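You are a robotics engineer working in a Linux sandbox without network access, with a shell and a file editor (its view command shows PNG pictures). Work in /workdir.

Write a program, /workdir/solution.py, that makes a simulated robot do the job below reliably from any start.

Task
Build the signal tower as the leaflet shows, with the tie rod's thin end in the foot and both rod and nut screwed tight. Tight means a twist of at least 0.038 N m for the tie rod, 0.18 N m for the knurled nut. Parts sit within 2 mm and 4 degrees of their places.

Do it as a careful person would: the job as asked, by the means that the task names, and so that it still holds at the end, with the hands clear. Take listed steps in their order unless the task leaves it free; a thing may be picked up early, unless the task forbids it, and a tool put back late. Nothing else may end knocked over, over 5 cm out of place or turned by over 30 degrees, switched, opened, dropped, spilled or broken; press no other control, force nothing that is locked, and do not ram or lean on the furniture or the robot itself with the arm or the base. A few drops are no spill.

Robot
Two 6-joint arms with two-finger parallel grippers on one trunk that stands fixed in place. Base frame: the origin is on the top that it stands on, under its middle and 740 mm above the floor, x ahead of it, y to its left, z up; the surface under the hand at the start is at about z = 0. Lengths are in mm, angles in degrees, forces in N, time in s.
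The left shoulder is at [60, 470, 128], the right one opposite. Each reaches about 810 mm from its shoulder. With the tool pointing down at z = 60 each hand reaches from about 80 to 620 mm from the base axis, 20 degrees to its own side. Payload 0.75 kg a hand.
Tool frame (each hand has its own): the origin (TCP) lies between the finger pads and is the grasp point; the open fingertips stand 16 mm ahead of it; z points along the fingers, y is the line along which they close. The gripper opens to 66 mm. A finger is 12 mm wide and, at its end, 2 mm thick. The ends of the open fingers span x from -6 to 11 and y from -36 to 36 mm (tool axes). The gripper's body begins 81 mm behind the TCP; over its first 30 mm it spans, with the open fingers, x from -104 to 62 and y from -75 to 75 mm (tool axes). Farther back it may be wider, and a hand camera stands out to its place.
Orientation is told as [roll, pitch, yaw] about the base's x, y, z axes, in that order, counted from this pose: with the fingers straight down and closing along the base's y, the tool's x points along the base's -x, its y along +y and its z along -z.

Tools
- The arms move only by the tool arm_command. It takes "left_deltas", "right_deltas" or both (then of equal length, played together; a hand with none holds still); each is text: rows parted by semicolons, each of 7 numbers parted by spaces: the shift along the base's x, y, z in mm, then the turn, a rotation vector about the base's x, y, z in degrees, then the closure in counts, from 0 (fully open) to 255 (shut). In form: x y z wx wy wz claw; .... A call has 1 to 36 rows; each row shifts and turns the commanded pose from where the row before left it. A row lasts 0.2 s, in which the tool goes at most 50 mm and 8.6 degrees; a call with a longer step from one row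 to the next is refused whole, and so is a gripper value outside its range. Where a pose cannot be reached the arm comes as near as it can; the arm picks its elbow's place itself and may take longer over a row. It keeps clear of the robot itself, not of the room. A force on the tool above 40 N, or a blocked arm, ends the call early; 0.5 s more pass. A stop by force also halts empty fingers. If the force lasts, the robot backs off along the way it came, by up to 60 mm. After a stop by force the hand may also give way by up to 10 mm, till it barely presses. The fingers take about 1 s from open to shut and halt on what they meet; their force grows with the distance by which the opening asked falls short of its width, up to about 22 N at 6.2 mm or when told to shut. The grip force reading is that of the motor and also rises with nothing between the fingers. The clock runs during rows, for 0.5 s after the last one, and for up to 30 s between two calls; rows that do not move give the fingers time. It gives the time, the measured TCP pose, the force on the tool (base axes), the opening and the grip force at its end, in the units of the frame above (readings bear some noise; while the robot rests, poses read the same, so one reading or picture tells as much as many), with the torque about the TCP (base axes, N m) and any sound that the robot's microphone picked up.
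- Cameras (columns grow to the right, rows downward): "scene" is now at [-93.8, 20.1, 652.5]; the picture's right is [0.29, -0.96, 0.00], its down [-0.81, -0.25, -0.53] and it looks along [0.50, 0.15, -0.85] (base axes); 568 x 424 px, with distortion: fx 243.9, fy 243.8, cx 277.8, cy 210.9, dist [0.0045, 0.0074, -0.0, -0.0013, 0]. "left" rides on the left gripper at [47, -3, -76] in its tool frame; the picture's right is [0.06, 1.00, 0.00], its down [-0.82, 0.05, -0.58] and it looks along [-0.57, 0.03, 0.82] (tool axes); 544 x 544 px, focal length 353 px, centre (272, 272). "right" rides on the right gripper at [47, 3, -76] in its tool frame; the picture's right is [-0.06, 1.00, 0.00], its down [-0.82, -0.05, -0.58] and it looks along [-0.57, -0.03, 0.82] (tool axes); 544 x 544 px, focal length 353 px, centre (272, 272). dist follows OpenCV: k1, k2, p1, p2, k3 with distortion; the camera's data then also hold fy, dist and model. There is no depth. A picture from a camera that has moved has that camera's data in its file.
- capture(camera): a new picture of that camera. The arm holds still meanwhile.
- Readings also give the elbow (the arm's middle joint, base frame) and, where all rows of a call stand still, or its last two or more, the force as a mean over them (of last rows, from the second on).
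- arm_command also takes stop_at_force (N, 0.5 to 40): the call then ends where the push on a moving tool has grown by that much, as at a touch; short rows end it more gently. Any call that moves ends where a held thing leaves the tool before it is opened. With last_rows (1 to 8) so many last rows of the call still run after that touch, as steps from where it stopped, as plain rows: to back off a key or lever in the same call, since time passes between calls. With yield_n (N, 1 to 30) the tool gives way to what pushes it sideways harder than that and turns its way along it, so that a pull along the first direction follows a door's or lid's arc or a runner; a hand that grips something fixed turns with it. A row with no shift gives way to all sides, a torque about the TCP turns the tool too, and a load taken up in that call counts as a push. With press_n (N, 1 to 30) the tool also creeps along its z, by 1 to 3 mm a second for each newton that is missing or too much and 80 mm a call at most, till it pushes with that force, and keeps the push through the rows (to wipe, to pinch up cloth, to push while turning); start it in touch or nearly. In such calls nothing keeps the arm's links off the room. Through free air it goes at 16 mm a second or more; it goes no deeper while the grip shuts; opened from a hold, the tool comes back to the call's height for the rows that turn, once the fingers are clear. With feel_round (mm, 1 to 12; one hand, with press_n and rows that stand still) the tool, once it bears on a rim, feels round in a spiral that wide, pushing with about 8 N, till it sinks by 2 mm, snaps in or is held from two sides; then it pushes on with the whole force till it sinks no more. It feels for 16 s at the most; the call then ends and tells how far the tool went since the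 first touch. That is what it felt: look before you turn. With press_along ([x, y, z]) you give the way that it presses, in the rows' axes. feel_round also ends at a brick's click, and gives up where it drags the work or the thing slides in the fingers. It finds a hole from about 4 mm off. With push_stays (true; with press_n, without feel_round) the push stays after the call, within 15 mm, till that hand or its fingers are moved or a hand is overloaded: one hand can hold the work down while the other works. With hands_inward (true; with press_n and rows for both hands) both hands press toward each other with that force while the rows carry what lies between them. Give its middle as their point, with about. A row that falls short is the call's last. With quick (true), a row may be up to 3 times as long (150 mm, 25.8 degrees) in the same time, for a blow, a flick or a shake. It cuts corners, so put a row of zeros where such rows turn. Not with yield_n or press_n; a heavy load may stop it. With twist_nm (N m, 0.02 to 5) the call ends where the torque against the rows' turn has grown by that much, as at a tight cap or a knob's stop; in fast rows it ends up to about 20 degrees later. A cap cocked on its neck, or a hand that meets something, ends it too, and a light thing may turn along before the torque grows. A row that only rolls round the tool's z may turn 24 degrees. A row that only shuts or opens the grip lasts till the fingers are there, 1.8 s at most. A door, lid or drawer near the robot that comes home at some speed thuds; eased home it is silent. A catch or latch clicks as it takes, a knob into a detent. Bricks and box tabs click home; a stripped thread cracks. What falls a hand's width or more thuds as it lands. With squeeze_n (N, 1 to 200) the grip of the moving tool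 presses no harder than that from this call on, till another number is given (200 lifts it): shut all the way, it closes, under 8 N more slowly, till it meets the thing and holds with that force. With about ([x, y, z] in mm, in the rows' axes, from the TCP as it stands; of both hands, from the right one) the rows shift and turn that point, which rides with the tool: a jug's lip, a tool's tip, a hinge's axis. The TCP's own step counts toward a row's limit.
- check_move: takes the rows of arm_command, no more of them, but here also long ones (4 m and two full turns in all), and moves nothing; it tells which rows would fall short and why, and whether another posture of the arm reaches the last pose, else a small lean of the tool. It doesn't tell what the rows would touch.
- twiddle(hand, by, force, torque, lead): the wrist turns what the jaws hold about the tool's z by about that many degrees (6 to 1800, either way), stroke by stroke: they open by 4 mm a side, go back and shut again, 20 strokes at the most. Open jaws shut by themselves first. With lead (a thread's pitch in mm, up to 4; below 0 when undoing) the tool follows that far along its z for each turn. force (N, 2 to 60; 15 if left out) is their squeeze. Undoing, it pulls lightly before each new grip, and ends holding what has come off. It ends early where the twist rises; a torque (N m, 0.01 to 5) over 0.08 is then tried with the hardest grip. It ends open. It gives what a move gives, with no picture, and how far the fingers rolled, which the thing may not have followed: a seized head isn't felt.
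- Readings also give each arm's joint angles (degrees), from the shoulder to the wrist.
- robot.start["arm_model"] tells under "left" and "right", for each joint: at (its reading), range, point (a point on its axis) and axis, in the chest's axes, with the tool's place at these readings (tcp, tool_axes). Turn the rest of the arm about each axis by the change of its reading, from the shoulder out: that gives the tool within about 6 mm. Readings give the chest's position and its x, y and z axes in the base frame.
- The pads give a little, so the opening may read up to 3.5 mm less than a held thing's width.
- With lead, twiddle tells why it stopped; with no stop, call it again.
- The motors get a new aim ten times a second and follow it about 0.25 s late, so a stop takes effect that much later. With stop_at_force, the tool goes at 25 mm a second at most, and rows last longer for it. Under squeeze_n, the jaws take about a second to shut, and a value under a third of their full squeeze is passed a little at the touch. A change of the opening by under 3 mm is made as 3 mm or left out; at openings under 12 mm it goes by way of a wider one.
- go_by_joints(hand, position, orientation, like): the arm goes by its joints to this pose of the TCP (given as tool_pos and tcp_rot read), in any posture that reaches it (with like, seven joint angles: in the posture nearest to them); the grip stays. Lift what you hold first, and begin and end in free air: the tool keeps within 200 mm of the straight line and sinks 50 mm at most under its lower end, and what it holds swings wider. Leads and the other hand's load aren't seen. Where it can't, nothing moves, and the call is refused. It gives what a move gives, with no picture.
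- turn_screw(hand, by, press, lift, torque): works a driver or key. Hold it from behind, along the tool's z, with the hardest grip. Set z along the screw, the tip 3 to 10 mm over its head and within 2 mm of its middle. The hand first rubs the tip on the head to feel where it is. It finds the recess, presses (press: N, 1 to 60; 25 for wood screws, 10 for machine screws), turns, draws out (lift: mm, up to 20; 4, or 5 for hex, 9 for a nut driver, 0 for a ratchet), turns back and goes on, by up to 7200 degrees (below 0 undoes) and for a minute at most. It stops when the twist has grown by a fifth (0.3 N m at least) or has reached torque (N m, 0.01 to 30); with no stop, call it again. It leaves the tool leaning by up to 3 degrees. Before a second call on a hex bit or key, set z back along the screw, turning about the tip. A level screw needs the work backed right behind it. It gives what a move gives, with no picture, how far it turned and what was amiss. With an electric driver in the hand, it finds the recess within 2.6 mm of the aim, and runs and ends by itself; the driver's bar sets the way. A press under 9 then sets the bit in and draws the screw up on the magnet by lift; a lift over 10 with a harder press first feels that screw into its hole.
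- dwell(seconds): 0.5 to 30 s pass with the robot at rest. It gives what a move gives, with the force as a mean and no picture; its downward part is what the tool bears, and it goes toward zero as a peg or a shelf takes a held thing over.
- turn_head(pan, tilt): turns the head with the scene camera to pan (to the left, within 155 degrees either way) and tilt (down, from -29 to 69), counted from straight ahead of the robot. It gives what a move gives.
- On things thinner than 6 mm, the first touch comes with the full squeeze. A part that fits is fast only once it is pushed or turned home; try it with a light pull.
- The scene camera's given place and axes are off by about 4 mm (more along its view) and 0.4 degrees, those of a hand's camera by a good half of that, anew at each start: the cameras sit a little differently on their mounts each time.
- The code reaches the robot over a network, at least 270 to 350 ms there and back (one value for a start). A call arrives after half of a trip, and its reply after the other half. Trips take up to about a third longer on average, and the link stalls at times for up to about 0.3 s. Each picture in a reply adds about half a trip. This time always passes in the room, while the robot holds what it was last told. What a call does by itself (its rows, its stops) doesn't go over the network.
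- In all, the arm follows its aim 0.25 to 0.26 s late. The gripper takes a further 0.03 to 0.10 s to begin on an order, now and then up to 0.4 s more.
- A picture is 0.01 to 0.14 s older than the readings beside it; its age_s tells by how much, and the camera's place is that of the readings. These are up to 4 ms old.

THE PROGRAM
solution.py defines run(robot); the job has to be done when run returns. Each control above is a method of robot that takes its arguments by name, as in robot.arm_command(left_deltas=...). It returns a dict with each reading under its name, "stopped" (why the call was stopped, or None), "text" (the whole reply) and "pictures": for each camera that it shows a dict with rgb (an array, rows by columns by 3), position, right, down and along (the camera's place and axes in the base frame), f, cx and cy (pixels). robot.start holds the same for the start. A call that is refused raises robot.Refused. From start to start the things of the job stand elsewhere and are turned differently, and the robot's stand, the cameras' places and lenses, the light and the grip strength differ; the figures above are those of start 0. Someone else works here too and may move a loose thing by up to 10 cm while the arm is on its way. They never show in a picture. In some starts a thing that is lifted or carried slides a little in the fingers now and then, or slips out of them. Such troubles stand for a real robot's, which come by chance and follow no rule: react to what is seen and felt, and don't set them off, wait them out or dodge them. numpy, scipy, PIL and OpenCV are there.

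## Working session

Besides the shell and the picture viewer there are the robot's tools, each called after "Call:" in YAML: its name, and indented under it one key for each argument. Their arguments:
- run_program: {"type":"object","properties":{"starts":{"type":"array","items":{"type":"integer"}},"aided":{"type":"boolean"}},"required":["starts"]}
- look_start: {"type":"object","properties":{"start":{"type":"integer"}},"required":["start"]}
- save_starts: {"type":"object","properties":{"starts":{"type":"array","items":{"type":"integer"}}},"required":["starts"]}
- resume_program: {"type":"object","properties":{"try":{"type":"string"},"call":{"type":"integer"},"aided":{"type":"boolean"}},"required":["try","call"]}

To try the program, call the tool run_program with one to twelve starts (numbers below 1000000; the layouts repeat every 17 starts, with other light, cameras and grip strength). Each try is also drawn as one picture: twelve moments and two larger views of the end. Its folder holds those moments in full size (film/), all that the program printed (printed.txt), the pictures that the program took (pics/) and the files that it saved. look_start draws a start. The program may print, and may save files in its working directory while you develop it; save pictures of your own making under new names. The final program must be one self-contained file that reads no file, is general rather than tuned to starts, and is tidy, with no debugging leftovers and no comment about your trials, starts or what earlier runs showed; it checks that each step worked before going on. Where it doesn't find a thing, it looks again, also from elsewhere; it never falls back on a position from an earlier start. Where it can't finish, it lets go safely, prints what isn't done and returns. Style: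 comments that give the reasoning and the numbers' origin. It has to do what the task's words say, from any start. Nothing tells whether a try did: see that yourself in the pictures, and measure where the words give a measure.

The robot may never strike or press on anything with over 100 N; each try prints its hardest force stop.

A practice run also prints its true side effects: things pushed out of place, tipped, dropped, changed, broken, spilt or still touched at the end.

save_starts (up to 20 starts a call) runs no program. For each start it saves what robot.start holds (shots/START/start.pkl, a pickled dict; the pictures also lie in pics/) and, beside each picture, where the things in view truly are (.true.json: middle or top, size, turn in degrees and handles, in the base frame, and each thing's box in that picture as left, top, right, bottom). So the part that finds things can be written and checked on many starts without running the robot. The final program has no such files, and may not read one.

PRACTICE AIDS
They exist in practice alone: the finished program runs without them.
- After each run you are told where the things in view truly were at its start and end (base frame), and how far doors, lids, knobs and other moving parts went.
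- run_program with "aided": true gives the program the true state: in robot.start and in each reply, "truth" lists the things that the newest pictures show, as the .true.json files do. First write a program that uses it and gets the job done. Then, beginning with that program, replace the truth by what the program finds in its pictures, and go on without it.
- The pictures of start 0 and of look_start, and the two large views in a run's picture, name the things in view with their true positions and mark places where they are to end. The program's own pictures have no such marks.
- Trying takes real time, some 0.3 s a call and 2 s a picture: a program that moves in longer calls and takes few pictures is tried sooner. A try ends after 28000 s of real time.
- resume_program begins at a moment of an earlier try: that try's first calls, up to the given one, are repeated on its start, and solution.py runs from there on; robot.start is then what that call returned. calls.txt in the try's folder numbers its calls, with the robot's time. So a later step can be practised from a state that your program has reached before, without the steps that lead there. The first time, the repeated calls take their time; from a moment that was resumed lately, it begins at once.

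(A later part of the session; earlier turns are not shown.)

```bash
cd /workdir; ls; ls src dev runs | head -120; wc -l src/*.py; cat dev/build.sh dev/go.py dev/hooks.py
```

```text
dev
pics
runs
shots
solution.py
src
start0
dev:
D.pkl
G.pkl
__pycache__
build.sh
c1.py
c2.py
c3.py
c4.py
c5.py
c6.py
d0.py
d1.py
d2.py
d3.py
d4.py
d5.py
d6.py
d7.py
d8.py
d9.py
e1.py
e2.py
e3.py
e4.py
e5.py
e6.py
e7.py
e8.py
e9.py
g1.py
go.py
h1.py
harness.py
hooks.py
j1.py
j2.py
j3.py
kin.py
lib.py
lp.py
mont.py
o1.py
o2.py
old_job.py
plot.py
r1.py
r2.py
r3.py
r4.py
r5.py
s1.py
s2.py
s3.py
s4.py
s5.py
s6.py
s7.py
s8.py
s9.py
show.py
t1.py
t2.py
t3.py
t4.py
t5.py
t6.py
t7.py
t8.py
t9.py
tower.py
v0.py
v1.py
vis0.py
x1.py
x2.py
x3.py
x4.py

runs:
002_start1
003_start1
004_start1
006_start1
006_start13
007_start6
008_start0
009_start0
010_start0
011_start0
012_start0
013_start0
014_start0
015_start0
016_start0
017_start0
018_start0
019_start0
020_start0
021_start0
022_start0
023_start0
024_start0
025_start0
026_start0
027_start0
028_start10
028_start5
029_start0
029_start1
029_start2
029_start3
029_start4
029_start6
029_start7
029_start8
030_start1
030_start11
030_start12
030_start13
  112 src/10_base.py
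  133 src/20_arm.py
  262 src/30_view.py
  137 src/35_kit.py
  157 src/37_find.py
  126 src/40_room.py
  249 src/50_robot.py
  188 src/60_survey.py
  346 src/70_job.py
 1710 total
#!/bin/bash
cd /workdir; cat src/[0-9]*.py > dev/tower.py
import os
os.environ['OMP_NUM_THREADS']='1'; os.environ['OPENBLAS_NUM_THREADS']='1'
from harness import *
import hooks, tower
def run(robot):
    robot=Proxy(robot); hooks.S['robot']=robot; t0=time.process_time()
    try:
        if robot.start['time_s']>0:
            w=hooks.thaw(pickle.load(open(open('/workdir/dev/resume.txt').read().strip(),'rb'))); w.robot=robot; hooks.S['n']=w.call; w.read(robot.start)
        else:
            w=tower.Job(robot); w.prepare(); hooks.mark(w,'prepared')
        w.build(); print('DONE',w.reply['time_s'],'cpu',round(time.process_time()-t0))
    except Exception as e:
        print('FAILED',repr(e)); hooks.trace(traceback.format_exc())
    finally: robot.save()
import pickle, copy, numpy as np, os
np.set_printoptions(precision=1,suppress=True,linewidth=200)
S=dict(robot=None,file=None,n=0)
def trace(*a):
    r=S['robot']
    if r is None: 
        if S.get('print'): print(*a)
        return
    if S['file'] is None: S['file']=open('trace.txt','w',buffering=1)
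    t=[l[2]['time_s'] for l in r.log[-4:] if 'time_s' in l[2]]
    print(f"[{r.n+S['n']} {t[-1] if t else 0:.0f}]",*a,file=S['file'])
def slim(v):
    if v is None: return None
    v=copy.copy(v); v.image=None; v.__dict__.pop('edge_maps',None); v.rgb=np.clip(v.rgb.round(),0,255).astype('u1'); return v
def fat(v):
    import cv2
    if v is not None and v.image is None: v.rgb=v.rgb.astype('f4'); v.image=cv2.GaussianBlur(np.sqrt(v.rgb/255),(0,0),0.8)
    return v
def frozen(w,light=False):
    u=copy.copy(w); u.robot=None; u.seen_in={} if light else {k:slim(v) for k,v in w.seen_in.items()}; u.open_views={} if light else {k:slim(v) for k,v in w.open_views.items()}; u.reply={k:v for k,v in w.reply.items() if k!='pictures'}; return u
def thaw(w):
    import tower as t
    for v in [*w.seen_in.values(),*w.open_views.values()]: fat(v)
    w.parts={n:t.Part(t.SHAPES[n],p.pose) for n,p in w.parts.items()}
    for a in w.arms:
        if a.load: a.load=t.Part(t.SHAPES[[n for n in t.SHAPES if n not in w.built][0]],a.load.pose)
    return w
def keep(w,views,name):
    r=S['robot']
    if r is not None: pickle.dump((frozen(w,True),[slim(v) for v in views]),open(f"view_{r.n+S['n']:04d}_{name}.pkl",'wb'))
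def mark(w,name):
    r=S['robot']
    if r is None: return
    u=frozen(w); u.call=r.n+S['n']; pickle.dump(u,open(f'state_{name}.pkl','wb')); trace('==== CHECKPOINT',name)
```

```bash
cd /workdir; cat src/10_base.py src/20_arm.py src/30_view.py
```

```text
"""Build the signal tower: tie rod, buzzer, five lamp tiers, cover and knurled nut.

The arms read several degrees off and the fits are a fraction of a millimetre, so the program
first calibrates each arm against the kit's board with its hand camera, then finds every part by
fitting its known outline to the pictures, and looks again before each grasp and each fit.

Lengths are in mm, angles in degrees. Poses are 4 x 4 matrices in the base frame.
"""
import collections
import copy
import functools
import itertools

import cv2
import numpy as np
from scipy.spatial.transform import Rotation
from hooks import trace, keep, mark  # dev

X, Y, Z = np.eye(3)


class Failed(Exception):
    """A step did not work; the text tells which."""


# ---------------------------------------------------------------------------------- geometry

def norm(v):
    return np.linalg.norm(v, axis=-1)


def unit(v):
    return v / np.maximum(norm(v), 1e-12)[..., None]


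def wrap(degrees):
    return (degrees + 180) % 360 - 180


def angle(a, b):
    return np.degrees(np.arccos(np.clip((unit(a) * unit(b)).sum(-1), -1, 1)))


def turn(axis, degrees):
    """Poses that turn about the x, y or z axis (0, 1, 2); degrees may be an array."""
    a = np.radians(degrees)
    i, j = (axis + 1) % 3, (axis + 2) % 3
    T = np.tile(np.eye(4), np.shape(a) + (1, 1))
    T[..., i, i] = T[..., j, j] = np.cos(a)
    T[..., j, i] = np.sin(a)
    T[..., i, j] = -np.sin(a)
    return T


def shift(p):
    T = np.tile(np.eye(4), np.shape(p)[:-1] + (1, 1))
    T[..., :3, 3] = p
    return T


def twist(v):
    """Poses from six numbers each: a shift and a rotation vector."""
    v = np.asarray(v, float)
    T = shift(v[..., :3])
    T[..., :3, :3] = Rotation.from_rotvec(v[..., 3:], degrees=True).as_matrix()
    return T


def untwist(T):
    return np.concatenate([T[..., :3, 3], Rotation.from_matrix(T[..., :3, :3]).as_rotvec(degrees=True)], -1)


def apply(T, points):
    return points @ np.swapaxes(T[..., :3, :3], -1, -2) + T[..., None, :3, 3]


def origin(T):
    return T[..., :3, 3]


def axis_of(T):
    return T[..., :3, 2]


def along(point, direction):
    """A pose at the point with its z along the direction, turned no more than that takes."""
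    w = np.cross(Z, direction)
    w = unit(w) if norm(w) > 1e-9 else X
    return twist(np.r_[point, w * angle(Z, direction)])


def between(A, B, steps):
    """The poses on the straight way from A to B, both included."""
    return A @ twist(np.linspace(0, 1, steps + 1)[:, None] * untwist(inv(A) @ B))


def circle(count):
    a = np.arange(count) * 2 * np.pi / count
    return np.c_[np.cos(a), np.sin(a), 0 * a]


def cylinder_hull(pose, radius, low, high):
    return apply(pose, np.r_[circle(24) * radius + low * Z, circle(24) * radius + high * Z])


def jacobian(function, x):
    """The function's value at x and its derivatives, by finite differences."""
    value = function(x)
    return value, np.stack([(function(x + d * 1e-3) - value) / 1e-3 for d in np.eye(len(x))], -1)


inv = np.linalg.inv


# ---------------------------------------------------------------------------------- the arms

# Links and joint ranges are those of robot.start["arm_model"].
SHOULDER = np.array([60.0, 470.0, 128.0])
UPPER_ARM = np.array([59.55, 0.0, 300.0])
FOREARM, HAND = 300.0, 199.7
JOINT_MIN = np.array([-175, -104, 2, -175, -105, -175])
JOINT_MAX = np.array([175, 70, 178, 175, 126, 175])
POINTING_DOWN = turn(1, 180)                    # the pose from which orientations are counted

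# What is unknown about an arm, with its expected size: six joint offsets, the shift and lean of
# its base (which also take up the scene camera's error) and the seat of its camera.
ARM_SPREAD = np.array([1.5, 1.5, 1.5, 3, 3, 3, 9, 9, 3, .3, .3, 2, 2, 2, .25, .25, .25])
PICTURE_SPREAD = np.array([.35, .35, .35, .06, .06, .06])     # what that model leaves unexplained


def chain(q):
    """Elbow, wrist and tool poses for joint angles q, seen from the shoulder."""
    elbow = turn(2, q[..., 0]) @ turn(1, q[..., 1]) @ shift(UPPER_ARM) @ turn(1, q[..., 2])
    wrist = elbow @ shift(Z * FOREARM) @ turn(2, q[..., 3]) @ turn(1, q[..., 4])
    return elbow, wrist, wrist @ turn(2, q[..., 5]) @ shift(Z * HAND)


def solve_chain(T):
    """Joint angles for tool poses seen from the shoulder; NaN out of reach.

    Elbow up and wrist bent one way only: between two such postures the joints can move straight
    without passing the wrist's singularity.
    """
    w = origin(T) - axis_of(T) * HAND
    out, upper = np.hypot(w[..., 0], w[..., 1]), norm(UPPER_ARM)
    c = (norm(w) ** 2 - upper ** 2 - FOREARM ** 2) / (2 * upper * FOREARM)
    bend = np.arccos(np.where(np.abs(c) <= 1, c, np.nan))
    crank = np.arctan2(UPPER_ARM[0], UPPER_ARM[2])
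    lean = np.arctan2(out, w[..., 2]) - np.arctan2(FOREARM * np.sin(bend), upper + FOREARM * c)
    q1, q2, q3 = np.degrees([np.arctan2(w[..., 1], w[..., 0]), lean - crank, bend + crank])
    W = turn(1, -q2 - q3) @ turn(2, -q1) @ T
    q4, q5, q6 = np.degrees([np.arctan2(W[..., 1, 2], W[..., 0, 2]), np.arccos(np.clip(W[..., 2, 2], -1, 1)),
                             np.arctan2(W[..., 2, 1], -W[..., 2, 0])])
    return np.stack([q1, q2, q3, q4, q5, q6], -1)


def sag_and_friction(q):
    """How far the joints rest from their command, and the half width of their dead band.

    Both grow with gravity's torque (N m, from the link masses of this kind of arm); the factors
    are fitted to the difference between commanded and read angles.
    """
    elbow, wrist, tool = chain(q)
    masses = [(0.8, origin(elbow) * 0.65), (0.73, origin(elbow) + axis_of(elbow) * 186),
              (0.71, origin(wrist) + axis_of(wrist) * 92)]

    def torque(pivot, about, carried):
        return sum(9.81e-3 * m * (np.cross(p - pivot, -Z) * about).sum(-1) for m, p in carried)

    shoulder_t = torque(0, elbow[..., :3, 1], masses)
    elbow_t = torque(origin(elbow), elbow[..., :3, 1], masses[1:])
    roll_t = torque(origin(wrist), axis_of(elbow), masses[2:])
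    one = np.ones_like(roll_t)
    sag = np.stack([0 * one, 0.18 * shoulder_t, 0.17 * elbow_t, 1.2 * roll_t, 0 * one, 0 * one], -1)
    band = np.stack([0.32 * one, 0.14 + 0.08 * np.abs(shoulder_t), 0.11 * elbow_t, 0.12 * one, 0.05 * one, 0.2 * one], -1)
    return sag, band


class Arm:
    """One arm: where its readings put the tool, and where the tool truly is."""

    def __init__(self, name):
        self.name = name
        self.side = 1 if name == "left" else -1
        self.nominal_base = shift(SHOULDER * [1, self.side, 1])
        # The hand camera's seat (columns: right, down, along) as its pictures' data give it.
        right, ahead = unit(np.array([[0.06 * self.side, 0.9982, 0], [-0.5738, 0.0345 * self.side, 0.8183]]))
        self.nominal_seat = shift([47.1, -2.85 * self.side, -76.4])
        self.nominal_seat[:3, :3] = np.c_[right, unit(np.cross(ahead, right)), unit(ahead - right * (ahead @ right))]
        self.errors = np.zeros(len(ARM_SPREAD))
        self.covariance = np.diag(ARM_SPREAD ** 2)
        self.sightings = []
        self.q = self.command = self.gap = None
        self.command_known = False
        self.claw = 0
        self.load = None                        # the part it holds, posed in the tool frame

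    def base(self, errors):
        return self.nominal_base @ twist(np.r_[errors[6:11], 0])

    def links(self, q):
        return [self.base(self.errors) @ T for T in chain(q + self.errors[:6])]

    def tool(self, q=None):
        return self.links(self.q if q is None else q)[2]

    def seat(self, errors=None):
        return self.nominal_seat @ twist((self.errors if errors is None else errors)[11:])

    def camera(self, q, errors):
        return self.base(errors) @ chain(q + errors[:6])[2] @ self.seat(errors)

    def joints(self, T):
        """The readings at which the tool truly stands at T."""
        return wrap(solve_chain(inv(self.base(self.errors)) @ T) - self.errors[:6])

    def read_joints(self, T):
        """The joint angles behind a pose as the robot reports it."""
        return solve_chain(inv(self.nominal_base) @ T)

    def resting(self, q):
        """The command under which the arm rests at q, with each joint in the middle of its dead band."""
        return self.nominal_base @ chain(q - sag_and_friction(q)[0])[2]

    def expect_camera(self, q):
        """The camera's pose at q and that pose's covariance, in the camera's axes."""
        T = self.camera(q, self.errors)
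        _, J = jacobian(lambda e: untwist(inv(T) @ self.camera(q, e)), self.errors)
        return T, J @ self.covariance @ J.T + np.diag(PICTURE_SPREAD ** 2)

    def learn(self, q, seen, information):
        """Add a picture whose camera pose was measured, and refit the errors to all of them."""
        information = np.linalg.solve(np.eye(6) + information * PICTURE_SPREAD ** 2, information)
        values, vectors = np.linalg.eigh((information + information.T) / 2)
        self.sightings.append((q, inv(seen), (vectors * np.sqrt(np.maximum(values, 0))).T))
        qs, back, roots = map(np.array, zip(*self.sightings))
        for _ in range(4):
            r, J = jacobian(lambda e: (roots @ untwist(back @ self.camera(qs, e))[..., None])[..., 0], self.errors)
            H, g = np.diag(ARM_SPREAD ** -2), self.errors / ARM_SPREAD ** 2
            # A picture that disagrees with the rest by more than chance (6 degrees of freedom) counts less.
            left = r - J @ np.linalg.solve(H + np.einsum("nij,nik->jk", J, J), g + np.einsum("nij,ni->j", J, r))
            weight = 1 / (1 + (left ** 2).sum(1) / 12)
            H = H + np.einsum("n,nij,nik->jk", weight, J, J)
            self.errors = self.errors - np.linalg.solve(H, g + np.einsum("n,nij,ni->j", weight, J, r))
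        self.covariance = inv(H)


# ---------------------------------------------------------------------------------- pictures

def colour_cast(picture):
    """A camera's tint, from the robot's own neutral black: it fills a tenth or more of any picture."""
    pixels = cv2.blur(picture["rgb"], (5, 5)).reshape(-1, 3).astype(float)
    grey = pixels[np.argsort(pixels.sum(1))[len(pixels) // 50:len(pixels) // 8]].mean(0)
    return grey / grey.mean()


def warmth(rgb):
    """Red against blue: about -0.17 on the board's mat, 0 on grey and 0.25 on wood."""
    return (rgb[..., 0] - rgb[..., 2]) / (rgb[..., 0] + rgb[..., 2] + 30)


class View:
    """A picture, freed of its tint, with its camera's pose (columns: right, down, along)."""

    def __init__(self, picture, cast):
        self.rgb = (picture["rgb"] / cast).astype(np.float32)
        self.focal = np.array([picture["f"], picture.get("fy", picture["f"])])
        self.centre = np.array([picture["cx"], picture["cy"]]) - 0.5
        if "dist" in picture:
            self.rgb = cv2.undistort(self.rgb, self.lens, np.array(picture["dist"], float))
        u, _, vt = np.linalg.svd(np.array([picture[k] for k in ("right", "down", "along")], float).T)
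        self.pose = shift(np.array(picture["position"], float))
        self.pose[:3, :3] = u @ vt
        # The root evens out the contrast of edges in light and dark places.
        self.image = cv2.GaussianBlur(np.sqrt(self.rgb / 255), (0, 0), 0.8)
        self.free = np.ones(self.rgb.shape[:2], np.uint8)

    @property
    def lens(self):
        return np.array([[self.focal[0], 0, self.centre[0]], [0, self.focal[1], self.centre[1]], [0, 0, 1]])

    def project(self, points, pose=None):
        """Pixels of the points; those behind the camera land far outside the picture."""
        c = apply(inv(self.pose if pose is None else pose), points)
        return np.where(c[..., 2:] > 15, c[..., :2] / np.maximum(c[..., 2:], 15) * self.focal + self.centre, -1e4)

    def on_plane(self, pixels, height):
        rays = np.c_[(pixels - self.centre) / self.focal, np.ones(len(pixels))] @ self.pose[:3, :3].T
        eye = origin(self.pose)
        return eye + rays * ((height - eye[2]) / np.minimum(rays[:, 2], -1e-3))[:, None]

    def flat(self, image, plane, size, cell):
        """A map of the plane's xy, size mm wide round its origin, filled from an image of this view."""
        count = np.round(np.array(size) / cell).astype(int)
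        to_camera = (inv(self.pose) @ plane @ shift(np.r_[-(count - 1) / 2 * cell, 0]))[:3, [0, 1, 3]] * [cell, cell, 1]
        return cv2.warpPerspective(image, self.lens @ to_camera, tuple(count), flags=cv2.INTER_LINEAR | cv2.WARP_INVERSE_MAP)

    def index(self, pixels):
        height, width = self.free.shape
        i = np.clip(np.round(pixels), 0, [width - 1, height - 1]).astype(int)
        return i[..., 1], i[..., 0]

    def sees(self, pixels):
        inside = ((pixels > 4) & (pixels < np.array(self.free.shape[::-1]) - 5)).all(-1)
        return inside & (self.free[self.index(pixels)] > 0)

    def shows(self, points, pose=None):
        """Which points lie near and steep enough below the camera, and 25 mm inside the free picture."""
        ray = origin(self.pose if pose is None else pose)[..., None, :] - points
        margin = cv2.distanceTransform(np.pad(self.free, 1), cv2.DIST_L2, 3)[1:-1, 1:-1][self.index(self.project(points, pose))]
        return (margin * norm(ray) > 25 * self.focal[0]) & (norm(ray) < 420) & (ray[..., 2] > 0.7 * norm(ray))

    def copy(self):
        """The same picture with a mask of its own."""
        view = copy.copy(self)
        view.free = self.free.copy()
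        return view

    def inside(self, points):
        """A mask of the free pixels in the convex hull of the points."""
        mask, pixels = np.zeros_like(self.free), self.project(points)
        pixels = pixels[pixels[:, 0] > -1e4]
        if len(pixels) > 2:
            cv2.fillConvexPoly(mask, cv2.convexHull(np.round(pixels).astype(np.int32)), 1)
        return mask & self.free

    def hide(self, points):
        self.free -= self.inside(points)

    def brightness(self):
        """That of the mat or the table, which fill most of the picture and are about equally bright in blue."""
        return np.percentile(self.rgb[::4, ::4, 2], 75) / 255

    def edge_maps(self):
        """For each of eight directions, how clear an edge across it lies at or next to each pixel (0 to 1)."""
        gx, gy = (cv2.Sobel(self.image, -1, *order, scale=1 / 8) for order in ((1, 0), (0, 1)))
        xx, xy, yy = (cv2.GaussianBlur((a * b).sum(2), (0, 0), 0.6) for a, b in ((gx, gx), (gx, gy), (gy, gy)))
        maps = []
        for c, s, _ in circle(16)[:8].tolist():
            across = c * c * xx + 2 * c * s * xy + s * s * yy
            ahead, behind = (cv2.warpAffine(across, np.array([[1, 0, k * c], [0, 1, k * s]]), across.shape[::-1]) for k in (-1, 1))
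            # Only the ridge counts, and only within 27 degrees of the direction.
            ridge = np.sqrt(np.maximum(across - 4 * (xx + yy - across), 0)) * (across >= np.maximum(ahead, behind))
            clear = np.clip((ridge - 0.006) / 0.014, 0, 1)
            maps.append(cv2.GaussianBlur(cv2.dilate(clear, np.ones((3, 3))), (0, 0), 0.7))
        return np.array(maps)

    def slide(self, points, tangents, reach):
        """The shift, up to reach pixels, at which most of the points lie on edges of their direction,
        and that share of them."""
        pixels = self.project(points)
        ahead = self.project(points + 0.1 * tangents) - pixels
        directions = np.round(np.arctan2(-ahead[:, 0], ahead[:, 1]) * 8 / np.pi).astype(int) % 8
        seen = self.sees(pixels)
        votes = np.zeros((2 * reach + 1, 2 * reach + 1), np.float32)
        for k, (u, v) in zip(directions[seen].tolist(), (np.round(pixels[seen]).astype(int) - reach).tolist()):
            window = self.edge_maps[k, max(v, 0):v + 2 * reach + 1, max(u, 0):u + 2 * reach + 1]
            votes[max(-v, 0):, max(-u, 0):][:window.shape[0], :window.shape[1]] += window
        return np.array(np.unravel_index(votes.argmax(), votes.shape))[::-1] - reach, votes.max() / (seen.sum() + 10)

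    def snap(self, points, tangents, reach, kind="edge"):
        """Look across each point, up to reach pixels off, for any "edge", a thin bright "line", or
        the blue mat on the tangent's left with "wood" or something "dark" on its right.

        Returns which points are in sight, which found one, and their pixels and normals.
        """
        pixels = self.project(points)
        ahead = unit(self.project(points + 0.1 * tangents) - pixels)
        normals = ahead[:, ::-1] * [1, -1]
        t = np.arange(-reach - 2, reach + 2.01, 0.5)
        samples = pixels[:, None] + t[:, None] * normals[:, None]
        profile = sum(cv2.remap(self.image, (samples + k * ahead[:, None]).astype(np.float32), None, cv2.INTER_CUBIC,
                                borderMode=cv2.BORDER_REPLICATE) for k in (-1, 0, 1)) / 3
        slope = profile[:, 5:-3] - profile[:, 3:-5]
        curve = strength = norm(slope)
        if kind == "line":
            light = profile.sum(2)
            curve = light[:, 4:-4]
            strength = (curve - np.maximum(light[:, :-8], light[:, 8:])) * 0.75
        elif kind != "edge":
            beside, mat = profile[:, :-8], profile[:, 8:]
            if kind == "wood":
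                right_kind = (beside[..., 0] > beside[..., 1]) & (beside[..., 1] > beside[..., 2] + 0.01)
            else:
                right_kind = beside[..., 2] < 0.9 * mat[..., 2]
            strength = np.where(right_kind & (mat[..., 2] > mat[..., 0] + 0.02), strength * 0.6, 0)
        t = t[4:-4]
        peaks = np.zeros_like(curve)
        peaks[:, 1:-1] = np.where((curve[:, 1:-1] >= curve[:, :-2]) & (curve[:, 1:-1] > curve[:, 2:]), strength[:, 1:-1], 0)
        # Of the clear peaks the nearest wins; 0.012 is about three times the pictures' grain.
        k = np.clip((np.clip(peaks, 0, 0.05) ** 0.7 * np.exp(-(t / reach) ** 2)).argmax(1), 1, len(t) - 2)
        rows = np.arange(len(k))
        a, b, c = curve[rows, k - 1], curve[rows, k], curve[rows, k + 1]
        off = t[k] + 0.5 * np.clip((a - c) / (2 * (a - 2 * b + c) - 1e-9), -1, 1)
        seen = self.sees(pixels)
        return seen, seen & (peaks[rows, k] > 0.012), pixels + normals * off[:, None], normals


def descend(distances, x, prior, scale, rounds=3):
    """Robust Gauss-Newton on pixel distances, with prior as the information about x = 0.

    Returns x, the distances left and the information that they hold.
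    """
    for _ in range(rounds):
        r, J = jacobian(distances, x)
        weight = 1 / (1 + (r / scale) ** 2) ** 2
        H = J.T @ (J * weight[:, None])
        x = x - np.linalg.solve(H + prior, J.T @ (weight * r) + prior @ x)
    return x, distances(x), H


class Shape:
    """A turned part: its sections as (radius, height) corners, the circular edges that show well,
    and the cylinders (radius, from, to) whose outline shows. Heights count from its underside."""

    def __init__(self, sections, rings, walls):
        self.sections = [np.array(section, float) for section in sections]
        self.rings, self.walls = rings, walls
        self.radius, self.height = np.vstack(self.sections).max(0)
        solid = np.zeros((int(self.height * 4) + 18, int(self.radius * 4) + 10), np.uint8)     # 0.25 mm cells
        for section in self.sections:
            cv2.fillPoly(solid, [np.round((section + [0, 2]) * 4).astype(np.int32)], 1)
        self.solid = cv2.erode(solid, np.ones((5, 5), np.uint8)) > 0

    @staticmethod
    def stack(parts):
        """One shape from several on a common axis, given as (shape, height of its underside)."""
        return Shape([section + [0, z] for shape, z in parts for section in shape.sections],
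                     [(r, h + z) for shape, z in parts for r, h in shape.rings],
                     [(r, low + z, high + z) for shape, z in parts for r, low, high in shape.walls])

    def middle(self, pose):
        return origin(pose) + axis_of(pose) * self.height / 2

    def hull(self, pose, margin=0.0):
        return cylinder_hull(pose, self.radius + margin, -margin, self.height + margin)

    def edges(self, pose, view, spacing=4.0):
        """Points about spacing pixels apart on the edges that the view can see, with their tangents."""
        eye = apply(inv(pose), origin(view.pose)[None])[0]
        step = spacing * norm(eye - Z * self.height / 2) / view.focal[0]
        points, tangents = [], []
        for r, z in self.rings:
            a = np.linspace(0, 2 * np.pi, int(np.clip(2 * np.pi * r / step, 10, 100)), endpoint=False)
            points.append(np.c_[r * np.cos(a), r * np.sin(a), z + 0 * a])
            tangents.append(np.c_[-np.sin(a), np.cos(a), 0 * a])
        out = np.hypot(eye[0], eye[1])
        for r, low, high in self.walls:
            if out > 1.3 * r:
                z = np.linspace(low, high, int(np.clip((high - low) * out / norm(eye) / step, 1, 60)) + 2)[1:-1]
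                for a in np.arctan2(eye[1], eye[0]) + np.arccos(r / out) * np.array([-1, 1]):
                    points.append(np.c_[r * np.cos(a) + 0 * z, r * np.sin(a) + 0 * z, z])
                    tangents.append(np.tile(Z, (len(z), 1)))
        points, tangents = np.vstack(points), np.vstack(tangents)
        rays = points[:, None] + unit(eye - points)[:, None] * np.r_[1:8:0.7, 8:np.hypot(2 * self.radius, self.height):2.5][:, None]
        r = np.minimum(np.hypot(rays[..., 0], rays[..., 1]) * 4 + 0.5, self.solid.shape[1] - 1).astype(int)
        z = np.clip((rays[..., 2] + 2) * 4 + 0.5, 0, self.solid.shape[0] - 1).astype(int)
        visible = ~self.solid[z, r].any(1)
        return apply(pose, points[visible]), tangents[visible] @ pose[:3, :3].T


def fit_shape(shape, pose, views, spread, reaches=(6, 3, 2)):
    """Move a shape until its edges lie on those in the views.

    spread tells how far off the pose may be: mm along its x, y and z, then degrees of lean.
    Returns the pose and its score: the share of its visible edges that the pictures bear out.
    """
    pivot = pose @ shift(Z * shape.height / 2)
    prior = np.diag(np.r_[spread[:3], spread[3], spread[3]] ** -2.0)

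    def moved(x):
        return pivot @ twist(np.r_[x, 0]) @ shift(-Z * shape.height / 2)

    x = np.zeros(5)
    for reach in reaches:
        matches, in_sight = [], 0
        for view in views:
            points, tangents = shape.edges(moved(x), view)
            if len(points):
                seen, found, pixels, normals = view.snap(points, tangents, reach)
                matches.append((view, apply(inv(moved(x)), points[found]), pixels[found], normals[found]))
                in_sight += seen.sum()
        if sum(len(m[1]) for m in matches) < 12:
            return pose, 0.0

        def distances(x):
            return np.concatenate([((v.project(apply(moved(x), p)) - at) * n).sum(1) for v, p, at, n in matches])

        x, r, _ = descend(distances, x, prior, max(reach / 3, 0.6))
    return moved(x), (np.abs(r) < 0.8).sum() / in_sight


def locate(shape, poses, view, reach, spread, tries=3):
    """Try a shape in each of the poses, slid level by up to reach mm, and fit the most promising.

    Returns what fit_shape does, for the best of them.
    """
    trials = []
    for pose in poses:
        middle = shape.middle(pose)
        scale = view.focal[0] / norm(middle - origin(view.pose))
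        offset, share = view.slide(*shape.edges(pose, view, 5), int(reach * scale) + 1)
        trials.append((share, shift(view.on_plane(view.project(middle[None]) + offset, middle[2])[0] - middle) @ pose))
    trials.sort(key=lambda trial: -trial[0])
    return max((fit_shape(shape, pose, [view], spread, (3, 2, 2)) for _, pose in trials[:tries]), key=lambda fit: fit[1])
```

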